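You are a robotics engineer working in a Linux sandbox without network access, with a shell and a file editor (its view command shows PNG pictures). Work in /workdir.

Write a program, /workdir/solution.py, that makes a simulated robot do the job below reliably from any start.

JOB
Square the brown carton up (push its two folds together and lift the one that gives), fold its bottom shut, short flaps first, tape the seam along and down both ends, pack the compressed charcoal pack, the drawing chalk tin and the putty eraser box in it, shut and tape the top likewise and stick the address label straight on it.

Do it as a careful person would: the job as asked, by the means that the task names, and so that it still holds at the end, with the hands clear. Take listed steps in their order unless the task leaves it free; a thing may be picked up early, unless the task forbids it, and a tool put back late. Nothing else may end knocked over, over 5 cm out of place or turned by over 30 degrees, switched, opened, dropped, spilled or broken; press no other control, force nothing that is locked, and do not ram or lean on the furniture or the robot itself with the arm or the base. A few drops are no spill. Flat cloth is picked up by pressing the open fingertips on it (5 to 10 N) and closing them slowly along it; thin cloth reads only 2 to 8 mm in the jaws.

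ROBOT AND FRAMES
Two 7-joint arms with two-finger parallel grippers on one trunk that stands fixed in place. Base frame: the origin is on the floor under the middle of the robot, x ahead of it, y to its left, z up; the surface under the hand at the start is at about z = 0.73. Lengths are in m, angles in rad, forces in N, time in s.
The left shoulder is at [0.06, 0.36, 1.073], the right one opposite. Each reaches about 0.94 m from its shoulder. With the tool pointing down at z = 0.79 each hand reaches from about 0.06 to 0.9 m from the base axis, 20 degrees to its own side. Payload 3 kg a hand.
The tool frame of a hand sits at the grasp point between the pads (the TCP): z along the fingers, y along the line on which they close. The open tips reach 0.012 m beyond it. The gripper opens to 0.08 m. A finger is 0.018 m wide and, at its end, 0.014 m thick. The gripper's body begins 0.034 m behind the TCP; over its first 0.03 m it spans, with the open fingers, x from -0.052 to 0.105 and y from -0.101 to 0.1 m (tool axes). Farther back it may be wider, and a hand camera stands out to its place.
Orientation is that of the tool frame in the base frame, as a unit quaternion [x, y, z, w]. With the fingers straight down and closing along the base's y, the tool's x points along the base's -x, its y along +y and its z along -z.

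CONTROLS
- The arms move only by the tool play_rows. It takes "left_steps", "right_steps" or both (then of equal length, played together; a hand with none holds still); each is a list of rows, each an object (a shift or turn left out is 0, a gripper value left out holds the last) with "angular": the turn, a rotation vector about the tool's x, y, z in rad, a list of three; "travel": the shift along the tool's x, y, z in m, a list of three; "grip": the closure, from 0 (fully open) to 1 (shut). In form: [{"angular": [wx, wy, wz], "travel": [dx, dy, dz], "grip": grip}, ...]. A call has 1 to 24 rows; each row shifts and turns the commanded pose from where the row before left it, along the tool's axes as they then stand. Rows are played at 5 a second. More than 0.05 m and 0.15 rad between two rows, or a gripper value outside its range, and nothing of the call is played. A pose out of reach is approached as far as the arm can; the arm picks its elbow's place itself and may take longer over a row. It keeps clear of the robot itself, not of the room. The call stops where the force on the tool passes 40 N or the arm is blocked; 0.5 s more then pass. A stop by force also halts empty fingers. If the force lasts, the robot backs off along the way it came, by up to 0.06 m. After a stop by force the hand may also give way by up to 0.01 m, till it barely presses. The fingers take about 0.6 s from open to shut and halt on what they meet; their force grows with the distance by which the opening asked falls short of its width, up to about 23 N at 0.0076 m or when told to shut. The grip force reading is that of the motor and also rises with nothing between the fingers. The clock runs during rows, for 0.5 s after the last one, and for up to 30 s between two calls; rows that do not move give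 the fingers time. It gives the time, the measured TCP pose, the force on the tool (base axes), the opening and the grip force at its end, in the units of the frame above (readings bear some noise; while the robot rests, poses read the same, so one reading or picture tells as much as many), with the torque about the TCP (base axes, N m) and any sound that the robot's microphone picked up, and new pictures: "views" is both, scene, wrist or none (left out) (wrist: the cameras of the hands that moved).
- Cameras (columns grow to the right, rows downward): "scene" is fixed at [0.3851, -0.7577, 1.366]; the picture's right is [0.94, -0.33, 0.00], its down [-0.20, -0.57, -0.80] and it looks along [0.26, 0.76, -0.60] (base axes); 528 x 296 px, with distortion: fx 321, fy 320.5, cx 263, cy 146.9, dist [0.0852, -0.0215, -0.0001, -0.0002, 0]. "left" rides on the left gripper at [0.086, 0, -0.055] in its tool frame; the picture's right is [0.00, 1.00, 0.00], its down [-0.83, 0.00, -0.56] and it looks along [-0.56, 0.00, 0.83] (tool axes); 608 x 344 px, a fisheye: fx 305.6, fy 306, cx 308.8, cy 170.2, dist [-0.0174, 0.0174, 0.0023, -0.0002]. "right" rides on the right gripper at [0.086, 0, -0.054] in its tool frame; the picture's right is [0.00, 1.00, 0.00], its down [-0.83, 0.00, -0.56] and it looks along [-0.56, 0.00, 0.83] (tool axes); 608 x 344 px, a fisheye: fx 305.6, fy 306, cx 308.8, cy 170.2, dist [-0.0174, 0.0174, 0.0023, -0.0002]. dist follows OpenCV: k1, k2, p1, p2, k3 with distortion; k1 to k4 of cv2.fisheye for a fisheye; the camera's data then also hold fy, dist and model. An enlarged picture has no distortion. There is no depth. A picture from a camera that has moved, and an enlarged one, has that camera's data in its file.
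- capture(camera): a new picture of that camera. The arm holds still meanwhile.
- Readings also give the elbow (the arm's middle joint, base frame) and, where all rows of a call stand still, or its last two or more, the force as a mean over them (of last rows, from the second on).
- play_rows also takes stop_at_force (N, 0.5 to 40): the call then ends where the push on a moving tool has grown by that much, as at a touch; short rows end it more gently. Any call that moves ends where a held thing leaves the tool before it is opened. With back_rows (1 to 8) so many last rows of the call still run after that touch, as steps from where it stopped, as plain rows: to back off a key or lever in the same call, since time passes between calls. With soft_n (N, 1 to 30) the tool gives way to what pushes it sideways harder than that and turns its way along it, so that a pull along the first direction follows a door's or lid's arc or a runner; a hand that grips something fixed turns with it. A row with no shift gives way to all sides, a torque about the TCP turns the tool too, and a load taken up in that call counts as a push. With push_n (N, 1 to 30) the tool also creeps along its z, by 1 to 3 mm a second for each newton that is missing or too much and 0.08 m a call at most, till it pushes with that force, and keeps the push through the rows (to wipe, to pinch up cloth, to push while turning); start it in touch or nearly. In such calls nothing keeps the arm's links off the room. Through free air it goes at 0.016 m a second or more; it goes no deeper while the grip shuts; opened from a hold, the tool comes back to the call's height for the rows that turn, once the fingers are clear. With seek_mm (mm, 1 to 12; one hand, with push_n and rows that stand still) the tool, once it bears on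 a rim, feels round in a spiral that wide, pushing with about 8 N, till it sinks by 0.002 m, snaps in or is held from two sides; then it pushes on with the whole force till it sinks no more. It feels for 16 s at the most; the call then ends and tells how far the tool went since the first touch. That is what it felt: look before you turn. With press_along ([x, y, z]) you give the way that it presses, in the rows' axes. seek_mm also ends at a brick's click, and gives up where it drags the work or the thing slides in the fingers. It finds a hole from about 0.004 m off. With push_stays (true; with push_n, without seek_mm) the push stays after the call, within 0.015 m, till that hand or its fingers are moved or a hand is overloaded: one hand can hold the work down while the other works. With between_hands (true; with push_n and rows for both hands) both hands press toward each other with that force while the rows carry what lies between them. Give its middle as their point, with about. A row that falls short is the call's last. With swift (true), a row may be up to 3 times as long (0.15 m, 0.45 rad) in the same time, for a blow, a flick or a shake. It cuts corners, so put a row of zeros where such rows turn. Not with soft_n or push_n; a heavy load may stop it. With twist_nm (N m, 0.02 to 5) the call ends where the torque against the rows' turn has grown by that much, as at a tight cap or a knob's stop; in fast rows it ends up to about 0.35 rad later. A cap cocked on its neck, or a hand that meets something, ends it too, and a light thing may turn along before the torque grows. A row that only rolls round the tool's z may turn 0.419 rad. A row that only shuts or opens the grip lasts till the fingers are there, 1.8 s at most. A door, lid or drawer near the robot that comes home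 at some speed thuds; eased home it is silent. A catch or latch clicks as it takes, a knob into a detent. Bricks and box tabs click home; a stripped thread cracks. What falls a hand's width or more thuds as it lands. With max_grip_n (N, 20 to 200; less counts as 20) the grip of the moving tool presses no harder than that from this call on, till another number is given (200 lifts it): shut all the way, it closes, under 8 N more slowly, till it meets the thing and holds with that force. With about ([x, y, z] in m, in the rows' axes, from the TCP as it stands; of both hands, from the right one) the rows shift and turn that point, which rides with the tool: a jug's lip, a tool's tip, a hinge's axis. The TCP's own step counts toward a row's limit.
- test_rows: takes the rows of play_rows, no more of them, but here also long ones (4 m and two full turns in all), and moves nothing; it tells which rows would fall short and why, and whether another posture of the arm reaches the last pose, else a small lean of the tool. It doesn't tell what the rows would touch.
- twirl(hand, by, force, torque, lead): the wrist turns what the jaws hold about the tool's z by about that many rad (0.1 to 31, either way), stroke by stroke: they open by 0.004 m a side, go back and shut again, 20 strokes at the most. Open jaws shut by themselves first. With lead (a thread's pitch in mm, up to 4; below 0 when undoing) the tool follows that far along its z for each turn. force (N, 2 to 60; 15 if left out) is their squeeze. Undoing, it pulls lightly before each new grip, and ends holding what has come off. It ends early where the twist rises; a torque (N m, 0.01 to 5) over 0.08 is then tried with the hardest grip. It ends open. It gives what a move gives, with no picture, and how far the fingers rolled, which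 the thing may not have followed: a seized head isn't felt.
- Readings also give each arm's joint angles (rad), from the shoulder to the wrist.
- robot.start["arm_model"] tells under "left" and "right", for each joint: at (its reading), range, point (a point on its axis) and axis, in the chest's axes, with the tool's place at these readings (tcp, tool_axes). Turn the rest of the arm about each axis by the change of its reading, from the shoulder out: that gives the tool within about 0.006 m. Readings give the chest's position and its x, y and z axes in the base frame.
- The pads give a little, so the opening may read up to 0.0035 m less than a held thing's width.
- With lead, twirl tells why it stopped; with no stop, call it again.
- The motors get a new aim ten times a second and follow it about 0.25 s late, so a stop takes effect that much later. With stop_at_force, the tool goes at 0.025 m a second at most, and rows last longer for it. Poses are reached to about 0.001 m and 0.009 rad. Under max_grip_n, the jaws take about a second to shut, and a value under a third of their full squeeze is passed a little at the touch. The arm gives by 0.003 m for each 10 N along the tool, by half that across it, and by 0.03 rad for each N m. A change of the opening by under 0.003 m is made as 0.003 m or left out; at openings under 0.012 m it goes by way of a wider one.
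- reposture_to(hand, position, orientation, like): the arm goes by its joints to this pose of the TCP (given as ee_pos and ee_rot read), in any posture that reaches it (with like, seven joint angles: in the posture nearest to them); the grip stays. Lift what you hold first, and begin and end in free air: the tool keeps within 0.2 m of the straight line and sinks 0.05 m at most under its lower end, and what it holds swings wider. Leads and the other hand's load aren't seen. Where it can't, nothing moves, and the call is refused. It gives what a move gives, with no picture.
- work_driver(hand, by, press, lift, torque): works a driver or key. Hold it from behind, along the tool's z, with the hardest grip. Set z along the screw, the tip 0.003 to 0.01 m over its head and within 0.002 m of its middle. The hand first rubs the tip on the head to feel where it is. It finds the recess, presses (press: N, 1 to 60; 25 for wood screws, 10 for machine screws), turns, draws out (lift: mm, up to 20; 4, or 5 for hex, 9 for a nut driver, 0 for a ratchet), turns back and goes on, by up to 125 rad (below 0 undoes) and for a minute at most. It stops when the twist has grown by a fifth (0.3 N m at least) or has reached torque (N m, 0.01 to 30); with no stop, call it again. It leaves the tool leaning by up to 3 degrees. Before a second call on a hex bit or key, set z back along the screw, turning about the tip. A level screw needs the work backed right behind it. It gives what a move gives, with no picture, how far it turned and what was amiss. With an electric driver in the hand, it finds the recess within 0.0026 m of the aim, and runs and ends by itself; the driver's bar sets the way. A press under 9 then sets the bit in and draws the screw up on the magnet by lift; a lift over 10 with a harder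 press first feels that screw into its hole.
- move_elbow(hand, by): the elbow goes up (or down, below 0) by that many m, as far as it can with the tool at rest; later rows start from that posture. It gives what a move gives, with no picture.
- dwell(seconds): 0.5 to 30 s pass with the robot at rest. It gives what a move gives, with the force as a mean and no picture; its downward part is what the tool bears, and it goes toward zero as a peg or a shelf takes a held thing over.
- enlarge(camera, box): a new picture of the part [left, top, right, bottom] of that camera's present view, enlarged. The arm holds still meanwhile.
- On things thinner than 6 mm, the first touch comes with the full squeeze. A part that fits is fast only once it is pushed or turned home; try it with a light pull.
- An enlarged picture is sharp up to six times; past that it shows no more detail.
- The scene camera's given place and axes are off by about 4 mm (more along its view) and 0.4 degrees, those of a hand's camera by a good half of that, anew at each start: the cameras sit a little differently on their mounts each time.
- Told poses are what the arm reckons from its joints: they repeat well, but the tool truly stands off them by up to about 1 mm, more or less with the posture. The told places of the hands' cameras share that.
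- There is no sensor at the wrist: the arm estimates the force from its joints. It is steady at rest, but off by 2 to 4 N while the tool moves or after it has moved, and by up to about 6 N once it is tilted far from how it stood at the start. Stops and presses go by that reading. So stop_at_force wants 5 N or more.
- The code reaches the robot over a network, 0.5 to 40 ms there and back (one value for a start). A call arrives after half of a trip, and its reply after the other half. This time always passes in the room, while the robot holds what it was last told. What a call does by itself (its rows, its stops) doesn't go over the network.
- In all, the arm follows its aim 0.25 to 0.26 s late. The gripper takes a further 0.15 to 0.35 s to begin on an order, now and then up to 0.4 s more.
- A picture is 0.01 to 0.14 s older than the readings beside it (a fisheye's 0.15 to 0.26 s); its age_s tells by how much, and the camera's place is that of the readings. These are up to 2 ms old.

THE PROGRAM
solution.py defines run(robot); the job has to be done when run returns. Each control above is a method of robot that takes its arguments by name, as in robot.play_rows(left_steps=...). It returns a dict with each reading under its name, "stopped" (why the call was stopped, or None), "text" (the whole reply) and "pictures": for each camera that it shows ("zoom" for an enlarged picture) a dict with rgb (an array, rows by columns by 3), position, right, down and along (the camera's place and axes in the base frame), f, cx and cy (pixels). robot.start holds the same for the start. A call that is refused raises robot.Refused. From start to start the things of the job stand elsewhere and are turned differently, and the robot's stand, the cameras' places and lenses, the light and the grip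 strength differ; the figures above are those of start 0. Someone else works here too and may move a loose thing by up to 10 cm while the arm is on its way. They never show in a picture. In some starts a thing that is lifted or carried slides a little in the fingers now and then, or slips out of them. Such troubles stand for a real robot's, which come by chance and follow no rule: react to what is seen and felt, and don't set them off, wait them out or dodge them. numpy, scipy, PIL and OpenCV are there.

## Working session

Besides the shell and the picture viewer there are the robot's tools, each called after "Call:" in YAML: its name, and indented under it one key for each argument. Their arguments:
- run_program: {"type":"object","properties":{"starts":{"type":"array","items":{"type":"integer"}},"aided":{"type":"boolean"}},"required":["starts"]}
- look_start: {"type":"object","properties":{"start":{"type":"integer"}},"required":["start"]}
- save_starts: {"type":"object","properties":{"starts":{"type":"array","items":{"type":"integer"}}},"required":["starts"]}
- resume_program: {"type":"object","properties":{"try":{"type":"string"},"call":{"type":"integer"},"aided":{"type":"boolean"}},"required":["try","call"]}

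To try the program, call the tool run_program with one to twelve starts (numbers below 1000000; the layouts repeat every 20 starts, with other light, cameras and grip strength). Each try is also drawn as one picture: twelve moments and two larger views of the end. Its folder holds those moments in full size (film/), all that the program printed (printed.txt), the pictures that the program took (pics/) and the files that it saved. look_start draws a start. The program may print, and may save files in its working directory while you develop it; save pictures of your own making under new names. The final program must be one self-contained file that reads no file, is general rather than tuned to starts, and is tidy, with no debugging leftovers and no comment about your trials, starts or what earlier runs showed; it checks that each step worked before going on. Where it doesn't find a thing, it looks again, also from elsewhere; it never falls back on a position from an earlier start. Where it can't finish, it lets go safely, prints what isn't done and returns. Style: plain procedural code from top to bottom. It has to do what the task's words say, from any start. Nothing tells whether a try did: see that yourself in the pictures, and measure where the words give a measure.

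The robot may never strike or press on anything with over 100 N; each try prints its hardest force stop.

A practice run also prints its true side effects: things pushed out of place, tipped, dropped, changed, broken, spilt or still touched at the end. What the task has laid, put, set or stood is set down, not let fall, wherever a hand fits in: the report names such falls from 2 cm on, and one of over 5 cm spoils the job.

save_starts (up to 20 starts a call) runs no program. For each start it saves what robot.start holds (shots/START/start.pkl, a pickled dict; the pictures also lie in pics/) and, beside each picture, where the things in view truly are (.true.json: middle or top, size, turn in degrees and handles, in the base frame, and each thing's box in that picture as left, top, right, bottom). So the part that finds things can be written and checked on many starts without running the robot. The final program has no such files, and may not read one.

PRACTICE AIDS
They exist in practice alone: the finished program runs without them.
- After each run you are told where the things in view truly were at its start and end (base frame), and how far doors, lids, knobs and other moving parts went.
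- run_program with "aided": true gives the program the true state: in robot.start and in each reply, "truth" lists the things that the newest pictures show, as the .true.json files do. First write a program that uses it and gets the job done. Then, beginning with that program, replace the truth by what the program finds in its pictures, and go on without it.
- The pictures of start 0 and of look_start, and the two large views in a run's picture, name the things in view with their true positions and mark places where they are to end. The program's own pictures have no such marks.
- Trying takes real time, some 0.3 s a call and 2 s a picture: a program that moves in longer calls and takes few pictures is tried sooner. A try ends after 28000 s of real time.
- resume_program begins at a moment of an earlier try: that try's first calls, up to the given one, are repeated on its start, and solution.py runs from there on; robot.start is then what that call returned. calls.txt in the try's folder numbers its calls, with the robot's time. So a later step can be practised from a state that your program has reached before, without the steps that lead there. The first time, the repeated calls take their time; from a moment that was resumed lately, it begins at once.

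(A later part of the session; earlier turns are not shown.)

Call:
run_program:
  starts: [22,26,27,31,23,32,37,39]
  aided: true

```text
start 22: the program ran to its end; ended at 734 s after 406 calls; force stops 0; side effects: none; picture: runs/087_start22/film.png
truly, at the start (base frame, m): brown carton middle [0.698, -0.082, 0.732], turned -92.0 degrees; compressed charcoal pack middle [0.607, 0.13, 0.76], turned 88.0 degrees; brown carton inside top [0.658, -0.081, 0.813], turned -92.0 degrees; drawing chalk tin middle [0.696, 0.112, 0.759], turned 88.0 degrees; putty eraser box middle [0.69, 0.227, 0.765], turned 178.0 degrees; address label middle [0.818, 0.123, 0.805], turned -85.0 degrees; brown carton back bottom flap middle [0.607, -0.24, 0.741], turned to 0.0 degrees (shut 90.0, open 0.0); order board middle [0.653, 0.158, 0.746], turned 88.0 degrees; brown carton right bottom flap middle [0.61, -0.27, 0.735], turned to -0.0 degrees (shut 90.0, open 0.0); brown carton front bottom flap middle [0.611, -0.08, 0.732], turned to 0.0 degrees (shut 90.0, open 0.0); brown carton back wall middle [0.693, -0.242, 0.741], turned to 178.0 degrees (shut 90.0, open 0.0); brown carton left bottom flap middle [0.616, -0.05, 0.738], turned to 0.0 degrees (shut 90.0, open 0.0); brown carton right wall middle [0.693, -0.272, 0.735], turned to 2.0 degrees (shut 90.0, open 0.0); brown carton left wall middle [0.699, -0.052, 0.738], turned to 2.0 degrees (shut 90.0, open 0.0); label feeder middle [0.844, 0.125, 0.767], turned -85.0 degrees; brown carton back top flap middle [0.78, -0.244, 0.741], turned to 0.0 degrees (shut 90.0, open 0.0)
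truly, at the end (base frame, m): brown carton middle [0.652, -0.254, 0.777], turned -180.0 degrees; address label middle [0.648, -0.134, 0.825], turned -90.0 degrees; order board middle [0.655, 0.158, 0.746], turned 88.0 degrees; brown carton back top flap middle [0.646, -0.131, 0.823], turned to 90.3 degrees (shut 90.0, open 0.0); brown carton back wall middle [0.646, -0.091, 0.777], turned to 92.2 degrees (shut 90.0, open 0.0); brown carton right top flap middle [0.578, -0.171, 0.818], turned to 91.1 degrees (shut 90.0, open 0.0)
truly, parts that move: brown carton back bottom flap turns from 90 (shut) to 0 (open) degrees: 0 at the start, -2.4 to 90.2 on the way, 90 at the end; brown carton right bottom flap turns from 90 (shut) to 0 (open) degrees: -0 at the start, -0 to 148.7 on the way, 89.7 at the end; brown carton front bottom flap turns from 90 (shut) to 0 (open) degrees: 0 at the start, 0 to 90.3 on the way, 90 at the end; brown carton back wall turns from 90 (shut) to 0 (open) degrees: 178 at the start, 45 to 178 on the way, 92.2 at the end; brown carton left bottom flap turns from 90 (shut) to 0 (open) degrees: 0 at the start, 0 to 149.1 on the way, 89.7 at the end; brown carton right wall turns from 90 (shut) to 0 (open) degrees: 2 at the start, 2 to 135 on the way, 87.8 at the end; brown carton left wall turns from 90 (shut) to 0 (open) degrees: 2 at the start, 2 to 135 on the way, 87.8 at the end; brown carton back top flap turns from 90 (shut) to 0 (open) degrees: 0 at the start, -84.6 to 90.3 on the way, 90.3 at the end
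[18 #406] The carton is packed, taped and labelled.
[18 #406] end #406 t734 cpu 15

start 26: the program ran to its end; ended at 805 s after 445 calls; force stops 0; side effects: none; picture: runs/087_start26/film.png
truly, at the start (base frame, m): brown carton middle [0.562, -0.218, 0.732], turned -10.0 degrees; compressed charcoal pack middle [0.501, 0.088, 0.76], turned 84.0 degrees; brown carton inside top [0.555, -0.257, 0.813], turned -10.0 degrees; drawing chalk tin middle [0.589, 0.064, 0.759], turned 84.0 degrees; putty eraser box middle [0.59, 0.179, 0.765], turned 174.0 degrees; address label middle [0.724, 0.109, 0.805], turned -96.0 degrees; order board middle [0.548, 0.113, 0.746], turned 84.0 degrees; label feeder middle [0.75, 0.106, 0.767], turned -96.0 degrees; brown carton left bottom flap middle [0.518, -0.294, 0.738], turned to 0.0 degrees (shut 90.0, open 0.0); brown carton front bottom flap middle [0.547, -0.303, 0.732], turned to 0.0 degrees (shut 90.0, open 0.0); brown carton left wall middle [0.532, -0.213, 0.738], turned to 2.0 degrees (shut 90.0, open 0.0); brown carton back bottom flap middle [0.705, -0.33, 0.741], turned to 0.0 degrees (shut 90.0, open 0.0); brown carton left top flap middle [0.546, -0.132, 0.738], turned to 0.0 degrees (shut 90.0, open 0.0); red tape gun middle [0.645, -0.548, 0.759], turned -8.0 degrees; brown carton front top flap middle [0.576, -0.133, 0.732], turned to 0.0 degrees (shut 90.0, open 0.0); brown carton back wall middle [0.719, -0.245, 0.741], turned to 178.0 degrees (shut 90.0, open 0.0)
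truly, at the end (base frame, m): brown carton middle [0.621, -0.298, 0.777], turned 180.0 degrees; address label middle [0.609, -0.178, 0.825], turned -90.0 degrees; order board middle [0.553, 0.113, 0.746], turned 85.0 degrees; red tape gun middle [0.645, -0.548, 0.759], turned -8.0 degrees; label feeder middle [0.75, 0.106, 0.767], turned -96.0 degrees; brown carton front top flap middle [0.622, -0.258, 0.823], turned to 90.2 degrees (shut 90.0, open 0.0)
truly, parts that move: brown carton left bottom flap turns from 90 (shut) to 0 (open) degrees: 0 at the start, 0 to 148.7 on the way, 89.7 at the end; brown carton front bottom flap turns from 90 (shut) to 0 (open) degrees: 0 at the start, -0.1 to 90.3 on the way, 90 at the end; brown carton left wall turns from 90 (shut) to 0 (open) degrees: 2 at the start, 2 to 135 on the way, 87.6 at the end; brown carton back bottom flap turns from 90 (shut) to 0 (open) degrees: 0 at the start, -2.5 to 90.3 on the way, 90 at the end; brown carton left top flap turns from 90 (shut) to 0 (open) degrees: 0 at the start, 0 to 152 on the way, 91.3 at the end; brown carton front top flap turns from 90 (shut) to 0 (open) degrees: 0 at the start, -86.4 to 90.3 on the way, 90.2 at the end; brown carton back wall turns from 90 (shut) to 0 (open) degrees: 178 at the start, 45 to 178 on the way, 92.4 at the end; brown carton back top flap turns from 90 (shut) to 0 (open) degrees: 0 at the start, -84.9 to 90.3 on the way, 90.3 at the end
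[15 #348] Trouble: the tape gun has slid in the jaws
[18 #445] The carton is packed, taped and labelled.
[18 #445] end #445 t805 cpu 16

start 27: the program ran to its end; ended at 799 s after 442 calls; force stops 0; side effects: none; picture: runs/087_start27/film.png
truly, at the start (base frame, m): brown carton middle [0.543, -0.155, 0.732], turned -90.0 degrees; compressed charcoal pack middle [0.552, 0.13, 0.76], turned -90.0 degrees; brown carton inside top [0.503, -0.155, 0.813], turned -90.0 degrees; drawing chalk tin middle [0.462, 0.145, 0.759], turned -90.0 degrees; putty eraser box middle [0.472, 0.03, 0.765], turned 0.0 degrees; address label middle [0.66, 0.09, 0.805], turned -90.0 degrees; brown carton back bottom flap middle [0.457, -0.315, 0.741], turned to 0.0 degrees (shut 90.0, open 0.0); brown carton back wall middle [0.543, -0.315, 0.741], turned to 178.0 degrees (shut 90.0, open 0.0); order board middle [0.507, 0.1, 0.746], turned -90.0 degrees; brown carton front bottom flap middle [0.457, -0.155, 0.732], turned to 0.0 degrees (shut 90.0, open 0.0); brown carton left bottom flap middle [0.461, -0.125, 0.738], turned to 0.0 degrees (shut 90.0, open 0.0); brown carton back top flap middle [0.629, -0.315, 0.741], turned to 0.0 degrees (shut 90.0, open 0.0); brown carton left wall middle [0.543, -0.125, 0.738], turned to 2.0 degrees (shut 90.0, open 0.0); label feeder middle [0.686, 0.09, 0.767], turned -90.0 degrees; brown carton front top flap middle [0.629, -0.155, 0.732], turned to 0.0 degrees (shut 90.0, open 0.0); brown carton left top flap middle [0.625, -0.125, 0.738], turned to 0.0 degrees (shut 90.0, open 0.0)
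truly, at the end (base frame, m): brown carton middle [0.623, -0.308, 0.777], turned 180.0 degrees; address label middle [0.62, -0.188, 0.825], turned -90.0 degrees; order board middle [0.507, 0.1, 0.746], turned -90.0 degrees; red tape gun middle [0.578, -0.544, 0.759], turned 11.0 degrees; label feeder middle [0.686, 0.09, 0.767], turned -90.0 degrees; brown carton front top flap middle [0.623, -0.268, 0.823], turned to 90.2 degrees (shut 90.0, open 0.0)
truly, parts that move: brown carton back bottom flap turns from 90 (shut) to 0 (open) degrees: 0 at the start, -2.4 to 90.2 on the way, 90 at the end; brown carton back wall turns from 90 (shut) to 0 (open) degrees: 178 at the start, 45 to 178 on the way, 92.3 at the end; brown carton front bottom flap turns from 90 (shut) to 0 (open) degrees: 0 at the start, -0.2 to 90 on the way, 90 at the end; brown carton left bottom flap turns from 90 (shut) to 0 (open) degrees: 0 at the start, 0 to 146.7 on the way, 89.7 at the end; brown carton back top flap turns from 90 (shut) to 0 (open) degrees: 0 at the start, -84.4 to 90.3 on the way, 90.2 at the end; brown carton left wall turns from 90 (shut) to 0 (open) degrees: 2 at the start, 2 to 135 on the way, 87.7 at the end; brown carton front top flap turns from 90 (shut) to 0 (open) degrees: 0 at the start, -85.7 to 90.3 on the way, 90.2 at the end; brown carton left top flap turns from 90 (shut) to 0 (open) degrees: 0 at the start, 0 to 148.3 on the way, 90 at the end
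[18 #442] The carton is packed, taped and labelled.
[18 #442] end #442 t800 cpu 16

start 31: the program ran to its end; ended at 751 s after 407 calls; force stops 0; side effects: none; picture: runs/087_start31/film.png
truly, at the start (base frame, m): brown carton middle [0.593, -0.155, 0.732], turned -90.0 degrees; compressed charcoal pack middle [0.589, 0.137, 0.76], turned -89.0 degrees; brown carton inside top [0.553, -0.155, 0.813], turned -90.0 degrees; drawing chalk tin middle [0.499, 0.151, 0.759], turned -89.0 degrees; putty eraser box middle [0.51, 0.036, 0.765], turned 1.0 degrees; address label middle [0.699, 0.034, 0.805], turned -86.0 degrees; label feeder middle [0.725, 0.035, 0.767], turned -86.0 degrees; order board middle [0.544, 0.106, 0.746], turned -89.0 degrees; brown carton back wall middle [0.593, -0.315, 0.741], turned to 178.0 degrees (shut 90.0, open 0.0); brown carton back bottom flap middle [0.507, -0.315, 0.741], turned to 0.0 degrees (shut 90.0, open 0.0); brown carton right wall middle [0.593, -0.345, 0.735], turned to 2.0 degrees (shut 90.0, open 0.0); brown carton right bottom flap middle [0.511, -0.345, 0.735], turned to -0.0 degrees (shut 90.0, open 0.0); brown carton back top flap middle [0.679, -0.315, 0.741], turned to 0.0 degrees (shut 90.0, open 0.0); brown carton right top flap middle [0.676, -0.345, 0.735], turned to -0.0 degrees (shut 90.0, open 0.0); brown carton front bottom flap middle [0.507, -0.155, 0.732], turned to 0.0 degrees (shut 90.0, open 0.0); brown carton left wall middle [0.593, -0.125, 0.738], turned to 2.0 degrees (shut 90.0, open 0.0)
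truly, at the end (base frame, m): brown carton middle [0.623, -0.317, 0.777], turned -180.0 degrees; address label middle [0.62, -0.196, 0.825], turned -90.0 degrees; order board middle [0.544, 0.106, 0.746], turned -89.0 degrees; red tape gun middle [0.661, -0.527, 0.759], turned 24.0 degrees; label feeder middle [0.725, 0.035, 0.767], turned -86.0 degrees; brown carton front top flap middle [0.623, -0.276, 0.823], turned to 90.2 degrees (shut 90.0, open 0.0)
truly, parts that move: brown carton back wall turns from 90 (shut) to 0 (open) degrees: 178 at the start, 45 to 178 on the way, 92.3 at the end; brown carton back bottom flap turns from 90 (shut) to 0 (open) degrees: 0 at the start, -2.5 to 90.3 on the way, 90 at the end; brown carton right wall turns from 90 (shut) to 0 (open) degrees: 2 at the start, 2 to 135 on the way, 87.7 at the end; brown carton right bottom flap turns from 90 (shut) to 0 (open) degrees: -0 at the start, -0 to 148.2 on the way, 89.7 at the end; brown carton back top flap turns from 90 (shut) to 0 (open) degrees: 0 at the start, -85.6 to 90.3 on the way, 90.3 at the end; brown carton right top flap turns from 90 (shut) to 0 (open) degrees: -0 at the start, -0 to 148.8 on the way, 90 at the end; brown carton front bottom flap turns from 90 (shut) to 0 (open) degrees: 0 at the start, 0 to 90.3 on the way, 90 at the end; brown carton left wall turns from 90 (shut) to 0 (open) degrees: 2 at the start, 2 to 135 on the way, 87.7 at the end
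[18 #407] The carton is packed, taped and labelled.
[18 #407] end #407 t751 cpu 15

start 23: the program ran to its end; ended at 784 s after 429 calls; force stops 0; side effects: none; picture: runs/087_start23/film.png
truly, at the start (base frame, m): brown carton middle [0.541, -0.174, 0.732], turned -82.0 degrees; compressed charcoal pack middle [0.55, 0.145, 0.76], turned -88.0 degrees; brown carton inside top [0.502, -0.18, 0.813], turned -82.0 degrees; drawing chalk tin middle [0.459, 0.157, 0.759], turned -88.0 degrees; putty eraser box middle [0.473, 0.043, 0.765], turned 2.0 degrees; address label middle [0.663, 0.121, 0.805], turned -104.0 degrees; label feeder middle [0.688, 0.115, 0.767], turned -104.0 degrees; brown carton back wall middle [0.564, -0.332, 0.741], turned to 178.0 degrees (shut 90.0, open 0.0); brown carton back top flap middle [0.649, -0.32, 0.741], turned to 0.0 degrees (shut 90.0, open 0.0); brown carton back bottom flap middle [0.478, -0.344, 0.741], turned to 0.0 degrees (shut 90.0, open 0.0); order board middle [0.506, 0.114, 0.746], turned -88.0 degrees; brown carton left wall middle [0.537, -0.144, 0.738], turned to 2.0 degrees (shut 90.0, open 0.0); brown carton front top flap middle [0.626, -0.162, 0.732], turned to 0.0 degrees (shut 90.0, open 0.0); red tape gun middle [0.597, -0.521, 0.759], turned 12.0 degrees; brown carton front bottom flap middle [0.456, -0.186, 0.732], turned to 0.0 degrees (shut 90.0, open 0.0); brown carton left top flap middle [0.618, -0.133, 0.738], turned to 0.0 degrees (shut 90.0, open 0.0)
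truly, at the end (base frame, m): brown carton middle [0.623, -0.292, 0.777], turned -179.0 degrees; address label middle [0.62, -0.172, 0.825], turned -89.0 degrees; order board middle [0.506, 0.114, 0.746], turned -88.0 degrees; red tape gun middle [0.597, -0.52, 0.759], turned 14.0 degrees; label feeder middle [0.689, 0.115, 0.767], turned -103.0 degrees
truly, parts that move: brown carton back wall turns from 90 (shut) to 0 (open) degrees: 178 at the start, 45 to 178 on the way, 91.3 at the end; brown carton back top flap turns from 90 (shut) to 0 (open) degrees: 0 at the start, -85 to 90.4 on the way, 90.3 at the end; brown carton back bottom flap turns from 90 (shut) to 0 (open) degrees: 0 at the start, -2.5 to 90.3 on the way, 90 at the end; brown carton left wall turns from 90 (shut) to 0 (open) degrees: 2 at the start, 2 to 135 on the way, 88.7 at the end; brown carton front top flap turns from 90 (shut) to 0 (open) degrees: 0 at the start, -84.9 to 90.4 on the way, 90.3 at the end; brown carton front bottom flap turns from 90 (shut) to 0 (open) degrees: 0 at the start, -0.2 to 90.3 on the way, 90 at the end; brown carton left top flap turns from 90 (shut) to 0 (open) degrees: 0 at the start, 0 to 151.6 on the way, 91 at the end; brown carton left bottom flap turns from 90 (shut) to 0 (open) degrees: 0 at the start, 0 to 148.2 on the way, 89.7 at the end
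[18 #429] The carton is packed, taped and labelled.
[18 #429] end #429 t784 cpu 15

start 32: the program ran to its end; ended at 792 s after 431 calls; force stops 2, the hardest at 40 N; side effects: none; picture: runs/087_start32/film.png
truly, at the start (base frame, m): brown carton middle [0.537, -0.163, 0.732], turned -90.0 degrees; compressed charcoal pack middle [0.551, 0.132, 0.76], turned -88.0 degrees; brown carton inside top [0.497, -0.164, 0.813], turned -90.0 degrees; drawing chalk tin middle [0.461, 0.143, 0.759], turned -88.0 degrees; putty eraser box middle [0.475, 0.029, 0.765], turned 2.0 degrees; address label middle [0.655, 0.07, 0.805], turned -87.0 degrees; brown carton back wall middle [0.538, -0.323, 0.741], turned to 178.0 degrees (shut 90.0, open 0.0); brown carton back top flap middle [0.624, -0.323, 0.741], turned to 0.0 degrees (shut 90.0, open 0.0); brown carton back bottom flap middle [0.451, -0.324, 0.741], turned to 0.0 degrees (shut 90.0, open 0.0); order board middle [0.508, 0.1, 0.746], turned -88.0 degrees; red tape gun middle [0.586, -0.538, 0.759], turned 1.0 degrees; label feeder middle [0.681, 0.071, 0.767], turned -87.0 degrees; brown carton front top flap middle [0.623, -0.163, 0.732], turned to 0.0 degrees (shut 90.0, open 0.0); brown carton left wall middle [0.537, -0.133, 0.738], turned to 2.0 degrees (shut 90.0, open 0.0); brown carton left top flap middle [0.619, -0.133, 0.738], turned to 0.0 degrees (shut 90.0, open 0.0); brown carton front bottom flap middle [0.451, -0.164, 0.732], turned to 0.0 degrees (shut 90.0, open 0.0)
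truly, at the end (base frame, m): brown carton middle [0.626, -0.302, 0.777], turned 180.0 degrees; address label middle [0.621, -0.179, 0.825], turned -90.0 degrees; order board middle [0.508, 0.1, 0.746], turned -88.0 degrees; red tape gun middle [0.586, -0.536, 0.759], turned 1.0 degrees; label feeder middle [0.682, 0.072, 0.767], turned -88.0 degrees; brown carton front top flap middle [0.626, -0.261, 0.823], turned to 90.2 degrees (shut 90.0, open 0.0)
truly, parts that move: brown carton back wall turns from 90 (shut) to 0 (open) degrees: 178 at the start, 45 to 178 on the way, 92.4 at the end; brown carton back top flap turns from 90 (shut) to 0 (open) degrees: 0 at the start, -85 to 90.3 on the way, 90.3 at the end; brown carton back bottom flap turns from 90 (shut) to 0 (open) degrees: 0 at the start, -2.4 to 90 on the way, 90 at the end; brown carton front top flap turns from 90 (shut) to 0 (open) degrees: 0 at the start, -85.4 to 90.3 on the way, 90.2 at the end; brown carton left wall turns from 90 (shut) to 0 (open) degrees: 2 at the start, 2 to 135 on the way, 87.6 at the end; brown carton left top flap turns from 90 (shut) to 0 (open) degrees: 0 at the start, 0 to 148.8 on the way, 90 at the end; brown carton front bottom flap turns from 90 (shut) to 0 (open) degrees: 0 at the start, 0 to 90 on the way, 90 at the end; brown carton left bottom flap turns from 90 (shut) to 0 (open) degrees: 0 at the start, 0 to 148.2 on the way, 89.7 at the end
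[8 #176] Trouble: stopped in row 5 (left hand): the force on the tool passed its limit at 40 N (the readings are from after the stop); the commanded pose is now the measu
[8 #182] Trouble: stopped in row 5 (left hand): the force on the tool passed its limit at 40 N (the readings are from after the stop); the commanded pose is now the measu
[18 #431] The carton is packed, taped and labelled.
[18 #431] end #431 t792 cpu 16

start 37: the program ran to its end; ended at 779 s after 434 calls; force stops 0; side effects: none; picture: runs/087_start37/film.png
truly, at the start (base frame, m): brown carton middle [0.543, -0.105, 0.732], turned -90.0 degrees; compressed charcoal pack middle [0.552, 0.18, 0.76], turned -90.0 degrees; brown carton inside top [0.503, -0.105, 0.813], turned -90.0 degrees; drawing chalk tin middle [0.462, 0.195, 0.759], turned -90.0 degrees; putty eraser box middle [0.472, 0.08, 0.765], turned 0.0 degrees; address label middle [0.66, 0.14, 0.805], turned -90.0 degrees; brown carton back top flap middle [0.629, -0.265, 0.741], turned to 0.0 degrees (shut 90.0, open 0.0); brown carton right top flap middle [0.626, -0.295, 0.735], turned to -0.0 degrees (shut 90.0, open 0.0); brown carton back wall middle [0.543, -0.265, 0.741], turned to 178.0 degrees (shut 90.0, open 0.0); brown carton right wall middle [0.543, -0.295, 0.735], turned to 2.0 degrees (shut 90.0, open 0.0); brown carton front top flap middle [0.629, -0.105, 0.732], turned to 0.0 degrees (shut 90.0, open 0.0); brown carton left top flap middle [0.625, -0.075, 0.738], turned to 0.0 degrees (shut 90.0, open 0.0); order board middle [0.507, 0.15, 0.746], turned -90.0 degrees; brown carton back bottom flap middle [0.457, -0.265, 0.741], turned to 0.0 degrees (shut 90.0, open 0.0); brown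 carton left wall middle [0.543, -0.075, 0.738], turned to 2.0 degrees (shut 90.0, open 0.0); brown carton right bottom flap middle [0.461, -0.295, 0.735], turned to -0.0 degrees (shut 90.0, open 0.0)
truly, at the end (base frame, m): brown carton middle [0.623, -0.258, 0.777], turned 180.0 degrees; address label middle [0.623, -0.137, 0.825], turned -90.0 degrees; order board middle [0.507, 0.15, 0.746], turned -90.0 degrees; red tape gun middle [0.575, -0.495, 0.759], turned 11.0 degrees; label feeder middle [0.686, 0.14, 0.767], turned -90.0 degrees; brown carton back top flap middle [0.619, -0.135, 0.823], turned to 90.3 degrees (shut 90.0, open 0.0); brown carton back wall middle [0.619, -0.094, 0.777], turned to 91.5 degrees (shut 90.0, open 0.0); brown carton right top flap middle [0.55, -0.175, 0.819], turned to 90.1 degrees (shut 90.0, open 0.0)
truly, parts that move: brown carton back top flap turns from 90 (shut) to 0 (open) degrees: 0 at the start, -84.2 to 90.3 on the way, 90.3 at the end; brown carton right top flap turns from 90 (shut) to 0 (open) degrees: -0 at the start, -0 to 151.9 on the way, 90.1 at the end; brown carton back wall turns from 90 (shut) to 0 (open) degrees: 178 at the start, 45 to 178 on the way, 91.5 at the end; brown carton right wall turns from 90 (shut) to 0 (open) degrees: 2 at the start, 2 to 135 on the way, 88.5 at the end; brown carton front top flap turns from 90 (shut) to 0 (open) degrees: 0 at the start, -85.4 to 90.3 on the way, 90.3 at the end; brown carton left top flap turns from 90 (shut) to 0 (open) degrees: 0 at the start, 0 to 150.8 on the way, 90.9 at the end; brown carton back bottom flap turns from 90 (shut) to 0 (open) degrees: 0 at the start, -2.3 to 90.3 on the way, 90 at the end; brown carton left wall turns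 from 90 (shut) to 0 (open) degrees: 2 at the start, 2 to 135 on the way, 88.5 at the end
[18 #434] The carton is packed, taped and labelled.
[18 #434] end #434 t779 cpu 16

start 39: the program ran to its end; ended at 892 s after 482 calls; force stops 1, the hardest at 40 N; side effects: none; picture: runs/087_start39/film.png
truly, at the start (base frame, m): brown carton middle [0.646, -0.05, 0.732], turned -98.0 degrees; compressed charcoal pack middle [0.65, 0.236, 0.76], turned -93.0 degrees; brown carton inside top [0.607, -0.045, 0.813], turned -98.0 degrees; drawing chalk tin middle [0.561, 0.256, 0.759], turned -93.0 degrees; putty eraser box middle [0.564, 0.141, 0.765], turned -3.0 degrees; address label middle [0.762, 0.181, 0.805], turned -85.0 degrees; brown carton back wall middle [0.625, -0.208, 0.741], turned to 178.0 degrees (shut 90.0, open 0.0); brown carton back top flap middle [0.71, -0.22, 0.741], turned to 0.0 degrees (shut 90.0, open 0.0); brown carton right wall middle [0.621, -0.238, 0.735], turned to 2.0 degrees (shut 90.0, open 0.0); brown carton right top flap middle [0.702, -0.249, 0.735], turned to -0.0 degrees (shut 90.0, open 0.0); brown carton back bottom flap middle [0.539, -0.197, 0.741], turned to 0.0 degrees (shut 90.0, open 0.0); brown carton right bottom flap middle [0.539, -0.227, 0.735], turned to -0.0 degrees (shut 90.0, open 0.0); brown carton front top flap middle [0.731, -0.061, 0.732], turned to 0.0 degrees (shut 90.0, open 0.0); brown carton left wall middle [0.65, -0.02, 0.738], turned to 2.0 degrees (shut 90.0, open 0.0); brown carton left top flap middle [0.731, -0.031, 0.738], turned to 0.0 degrees (shut 90.0, open 0.0); brown carton front bottom flap middle [0.56, -0.038, 0.732], turned to 0.0 degrees (shut 90.0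, open 0.0)
truly, at the end (base frame, m): brown carton middle [0.626, -0.252, 0.777], turned 180.0 degrees; address label middle [0.622, -0.129, 0.825], turned -90.0 degrees; order board middle [0.604, 0.208, 0.746], turned -93.0 degrees; brown carton back top flap middle [0.62, -0.129, 0.823], turned to 90.3 degrees (shut 90.0, open 0.0); brown carton back wall middle [0.62, -0.089, 0.777], turned to 92.3 degrees (shut 90.0, open 0.0); brown carton right top flap middle [0.552, -0.169, 0.819], turned to 90.0 degrees (shut 90.0, open 0.0); red tape gun middle [0.695, -0.433, 0.759], turned 7.0 degrees
truly, parts that move: brown carton back wall turns from 90 (shut) to 0 (open) degrees: 178 at the start, 45 to 178 on the way, 92.3 at the end; brown carton back top flap turns from 90 (shut) to 0 (open) degrees: 0 at the start, -84.9 to 90.3 on the way, 90.3 at the end; brown carton right wall turns from 90 (shut) to 0 (open) degrees: 2 at the start, 2 to 135 on the way, 87.7 at the end; brown carton right top flap turns from 90 (shut) to 0 (open) degrees: -0 at the start, -0 to 148.6 on the way, 90 at the end; brown carton back bottom flap turns from 90 (shut) to 0 (open) degrees: 0 at the start, -2.4 to 90.3 on the way, 90 at the end; brown carton right bottom flap turns from 90 (shut) to 0 (open) degrees: -0 at the start, -0 to 149 on the way, 89.7 at the end; brown carton front top flap turns from 90 (shut) to 0 (open) degrees: 0 at the start, -85.7 to 90.3 on the way, 90.2 at the end; brown carton left wall turns from 90 (shut) to 0 (open) degrees: 2 at the start, 2 to 135 on the way, 87.7 at the end
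[15 #359] Trouble: the tape gun has slid in the jaws
[15 #360] Trouble: stopped in row 18 (right hand): the force on the tool passed its limit at 40 N (the readings are from after the stop); the commanded pose is now the me
[18 #482] The carton is packed, taped and labelled.
[18 #482] end #482 t892 cpu 23
```

```bash
cd /workdir; cp -r src src_087; ./lg 087_start32 170 192 | sed 's/| bbf[^|]*c\[/c[/' | cut -c1-230; echo; ./lg 087_start39 354 366 | sed 's/| b[bt]f[^|]*c\[/c[/' | cut -c1-200; grep -E "SEATED" runs/087_start{39,26}/dbg.txt; grep -n "red" runs/087_start39/dbg.txt | cut -c1-90
```

```text
170 t310 straighten:454| L[0.6233,-0.0588,1.0604] F[1.8,2.4,0.5] o0.0635 c[0.622,-0.302,0.856] y1 t90 | 
171 t313 repo straighten:457| L[0.6233,-0.0588,1.0607] F[1.3,1.7,-0.2] o0.0635 c[0.622,-0.302,0.856] y1 t90 | 
172 t317 travel:474| L[0.4722,-0.0696,1.1672] F[-0.4,0.2,-0.1] o0.0635 R[0.471,-0.3731,1.1692] F[-0.8,-1.6,-1.1] o0.0559 c[0.622,-0.302,0.856] y1 t90 | 
175 t321 travel:474| L[0.6235,-0.073,0.9991] F[0.7,2.1,1.7] o0.0676 R[0.6259,-0.3692,0.9985] F[-1.0,0.8,-0.4] o0.0680 c[0.622,-0.302,0.856] y1 t90 | 
176 t323 turn_over:1230| L[0.6237,-0.1008,0.8699] F[-11.8,11.6,21.7] o0.0676 R[0.6258,-0.3411,0.8683] F[1.0,-2.2,-1.6] o0.0680 c[0.622,-0.302,0.856] y1 t90 | ,the hardest at 40 N stopped in row 5 (left hand): the force on
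177 t324 let_go:1437| L[0.6224,-0.0733,0.8946] F[-0.3,2.0,0.7] o0.0676 R[0.6253,-0.3661,0.894] F[-1.2,0.4,-1.5] o0.0680 c[0.622,-0.302,0.856] y1 t90 | ,the hardest at 40 N
178 t325 straighten:454| L[0.6224,-0.0713,1.0609] F[1.5,1.4,0.8] o0.0676 c[0.622,-0.302,0.856] y1 t90 | ,the hardest at 40 N
179 t329 repo straighten:457| L[0.4805,0.1598,1.0999] F[1.4,-0.3,0.8] o0.0676 c[0.622,-0.302,0.856] y1 t90 | ,the hardest at 40 N
180 t334 travel:474| L[0.4802,0.1598,1.1] F[0.2,0.1,0.9] o0.0676 R[0.4783,-0.5799,1.1004] F[-0.9,-1.4,-1.7] o0.0680 c[0.622,-0.302,0.856] y1 t90 | ,the hardest at 40 N
181 t338 travel:474| L[0.6244,-0.0713,0.9993] F[1.9,1.6,1.5] o0.0676 R[0.6253,-0.3692,0.9977] F[-0.7,0.0,-0.2] o0.0680 c[0.622,-0.302,0.856] y1 t90 | ,the hardest at 40 N
182 t340 turn_over:1230| L[0.6229,-0.1024,0.8695] F[0.6,0.8,0.7] o0.0676 R[0.6258,-0.341,0.8687] F[0.1,-2.0,-1.3] o0.0680 c[0.622,-0.302,0.856] y1 t90 | ,the hardest at 40 N stopped in row 5 (left hand): the force on the 
183 t341 let_go:1437| L[0.622,-0.0749,0.8938] F[-0.3,2.1,1.7] o0.0676 R[0.6258,-0.367,0.894] F[-0.5,-0.5,-1.6] o0.0680 c[0.622,-0.302,0.856] y1 t90 | ,the hardest at 40 N
184 t342 straighten:454| L[0.6224,-0.074,1.0612] F[1.3,2.1,-0.5] o0.0676 c[0.622,-0.302,0.856] y1 t90 | ,the hardest at 40 N
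185 t346 repo straighten:457| L[0.4798,0.1601,1.0999] F[-0.6,-0.3,0.4] o0.0676 c[0.622,-0.302,0.856] y1 t90 | ,the hardest at 40 N
186 t351 travel:474| L[0.4798,0.1599,1.0998] F[0.6,-0.3,1.2] o0.0676 R[0.4797,-0.5787,1.1026] F[1.3,-0.8,-0.7] o0.0680 c[0.622,-0.302,0.856] y1 t90 | ,the hardest at 40 N
187 t356 travel:474| L[0.6237,-0.0719,0.9991] F[1.1,-0.2,1.0] o0.0676 R[0.6261,-0.3694,0.9974] F[-1.0,0.1,-1.1] o0.0680 c[0.622,-0.302,0.856] y1 t90 | ,the hardest at 40 N
188 t357 turn_over:1230| L[0.624,-0.1143,0.8451] F[1.4,2.8,0.7] o0.0676 R[0.6254,-0.3287,0.8447] F[-2.3,-0.6,-1.5] o0.0680 c[0.622,-0.302,0.856] y1 t90 | ,the hardest at 40 N
189 t358 turn_over:1231| L[0.6249,-0.1236,0.8442] F[-0.5,11.1,-0.1] o0.0676 R[0.6256,-0.3189,0.8453] F[-1.2,-9.2,-0.3] o0.0680 c[0.623,-0.302,0.856] y0 t90 | ,the hardest at 40 N
190 t360 turn_over:1232| L[0.6254,-0.1251,0.9088] F[-0.9,12.5,0.0] o0.0676 R[0.6258,-0.3171,0.9096] F[-1.5,-9.8,-0.9] o0.0680 c[0.623,-0.302,0.924] y0 t90 | ,the hardest at 40 N
191 t366 turn_over:1233| L[0.5817,-0.1759,0.9084] F[-0.2,13.5,-1.5] o0.0676 R[0.5826,-0.368,0.9102] F[0.9,-10.1,-0.8] o0.0680 c[0.596,-0.353,0.905] y180 t90 | ,the hardest at 40 N
192 t368 turn_over:1233| L[0.5597,-0.2016,0.9093] F[-1.5,14.4,-0.4] o0.0680 R[0.561,-0.3938,0.91] F[1.9,-11.1,-1.7] o0.0684 c[0.564,-0.379,0.896] y180 t90 | ,the hardest at 40 N

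354 t642 set_jaws:404| R[0.6223,-0.6716,0.759] F[-0.8,1.0,4.9] o0.0218 c[0.625,-0.252,0.777] y180 t90 | 
356 t643 take_gun:832| R[0.6225,-0.6717,0.7832] F[2.1,-0.1,-1.5] o0.0218 c[0.625,-0.252,0.777] y180 t90 | 
357 t648 run_gun:1164| R[0.7428,-0.3895,0.977] F[2.5,-6.2,-5.1] o0.0216 c[0.625,-0.252,0.777] y180 t90 | 
358 t651 roll:1120| R[0.7899,-0.1702,0.9616] F[2.8,-5.9,-4.3] o0.0216 c[0.625,-0.252,0.777] y180 t90 | 
360 t655 let_go:1428| R[0.7901,-0.3406,1.0424] F[2.5,-4.6,-0.4] o0.0244 c[0.625,-0.252,0.777] y180 t90 | ,the hardest at 40 N stopped in row 18 (right hand): the force on the tool passed its l
361 t657 let_go:1428| R[0.7906,-0.3904,1.1225] F[2.5,-4.0,-1.1] o0.0224 c[0.625,-0.252,0.777] y180 t90 | ,the hardest at 40 N
362 t662 travel:474| R[0.622,-0.6734,0.7846] F[1.7,-0.5,-0.9] o0.0224 c[0.625,-0.252,0.777] y180 t90 | ,the hardest at 40 N
363 t664 lay_gun:838| R[0.6221,-0.6723,0.7563] F[1.6,-1.9,-0.9] o0.0224 c[0.625,-0.252,0.777] y180 t90 | ,the hardest at 40 N
364 t665 set_jaws:404| R[0.6222,-0.6729,0.7571] F[2.2,-1.6,-0.2] o0.0564 c[0.625,-0.252,0.777] y180 t90 | ,the hardest at 40 N
365 t666 lay_gun:841| R[0.6218,-0.6724,0.9282] F[1.5,-1.1,-2.0] o0.0564 c[0.625,-0.252,0.777] y180 t90 | ,the hardest at 40 N
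366 t668 let_go:1437| L[0.5505,-0.1711,0.8841] F[-2.6,0.3,-0.3] o0.0636 R[0.6211,-0.6724,0.9673] F[1.5,-0.7,-2.6] o0.0564 c[0.624,-0.252,0.777] y180 t90 | ,the hardest at 40 N
runs/087_start39/dbg.txt:SEATED 0.04787596249541669 0.0218
runs/087_start39/dbg.txt:SEATED 0.36590510628972167 0.0216
runs/087_start39/dbg.txt:SEATED 0.059985311860672505 0.0218
runs/087_start26/dbg.txt:SEATED 0.07149712092130518 0.0218
runs/087_start26/dbg.txt:SEATED 0.10130754268424465 0.0218
runs/087_start26/dbg.txt:SEATED 0.061128182616330115 0.0218
8:  fit 15 red gun_ q1.00 (0.731 -0.421 6.5) err 3.1 1.6 0.5 
9:  fit 17 red gun_ q1.00 (0.732 -0.421 6.6) err 3.3 2.1 0.6 
28:  fit 132 red gun_ q1.00 (0.699 -0.645 0.3) err 1.5 1.5 0.3 
29:  fit 136 red gun_ q1.00 (0.700 -0.645 0.4) 
86:  fit 347 red gun_ q1.00 (0.700 -0.644 0.3) err 2.3 2.1 0.3 
87:  fit 351 red gun_ q1.00 (0.701 -0.645 0.6) 
91:Trouble: stopped in row 18 (right hand): the force on the tool passed its limit at 40 N
109:  fit 379 red gun_ q0.00 (0.700 -0.647 0.0) err -73.6 -246.8 -6.0 
110:  fit 379 red gun_ q0.14 (0.641 -0.475 -161.8) err -132.2 -74.6 12.2 
112:  fit 381 red gun_ q0.00 (0.700 -0.647 0.0) 
113:  fit 381 red gun_ q0.37 (0.783 -0.403 -182.0) 
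135:  fit 393 red gun_ q0.49 (0.666 -0.563 -51.5) err 1.3 -0.8 44.5 
136:  fit 393 red gun_ q0.98 (0.666 -0.563 -95.4) err 1.1 -0.8 0.6 
142:  fit 399 red gun_ q0.56 (0.695 -0.580 -13.8) err 1.6 -0.0 51.2 
143:  fit 399 red gun_ q0.98 (0.695 -0.580 -64.5) err 1.4 -0.1 0.5 
147:  fit 403 red gun_ q1.00 (0.697 -0.582 -64.6) 
226:  fit 481 red gun_ q1.00 (0.731 -0.419 7.3) err 1.9 1.5 0.3 
```

```bash
cd /workdir; ls; wc -l src/*; cat mk.py
```

```text
cam.py
dv.py
e1.py
e_label.py
ed.py
fl.sh
kin.py
lg
lib0.py
mk.py
mkx.py
p.py
pics
pr.sh
runs
shots
solution.py
src
src_075
src_087
start0
t1.py
t10.py
t11.py
t12.py
t13.py
t14.py
t15.py
t16.py
t17.py
t2.py
t3.py
t4.py
t5.py
t6.py
t7.py
t8.py
t9.py
tile.py
v
x.py
  230 src/a_head.py
   92 src/b_shapes.py
  166 src/c_robot.py
  268 src/d_vision.py
  740 src/e_steps.py
   78 src/z_dbg.py
 1574 total
#!/usr/bin/env python3
# mk.py final | mk.py [last] | mk.py resume <try> <first> [last]
import sys,glob,base64
src=''.join(open(f'/workdir/src/{f}.py').read() for f in ('a_head','b_shapes','c_robot','d_vision','e_steps'))
a=sys.argv[1:]
if a[:1]!=['final']:
    first,last,call,res=0,99,0,None
    if a[:1]==['resume']:
        first=int(a[2]); f=glob.glob(f'/workdir/runs/{a[1]}*/state_{first:02d}_*.pkl'); assert len(f)==1,f; f=f[0]
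        call=int(f[:-4].split('_')[-1]); res=base64.b64encode(open(f,'rb').read()).decode(); last=int(a[3]) if a[3:] else 99
        print('resume',f.split('/')[-2],'call',call)
    elif a: last=int(a[0])
    src+=f'\n\nFIRST,LAST,FIRST_CALL,RESYNC,RESUME={first},{last},{call},False,{res!r}\n'+open('/workdir/src/z_dbg.py').read()
open('/workdir/solution.py','w').write(src); compile(src,'solution.py','exec')
```

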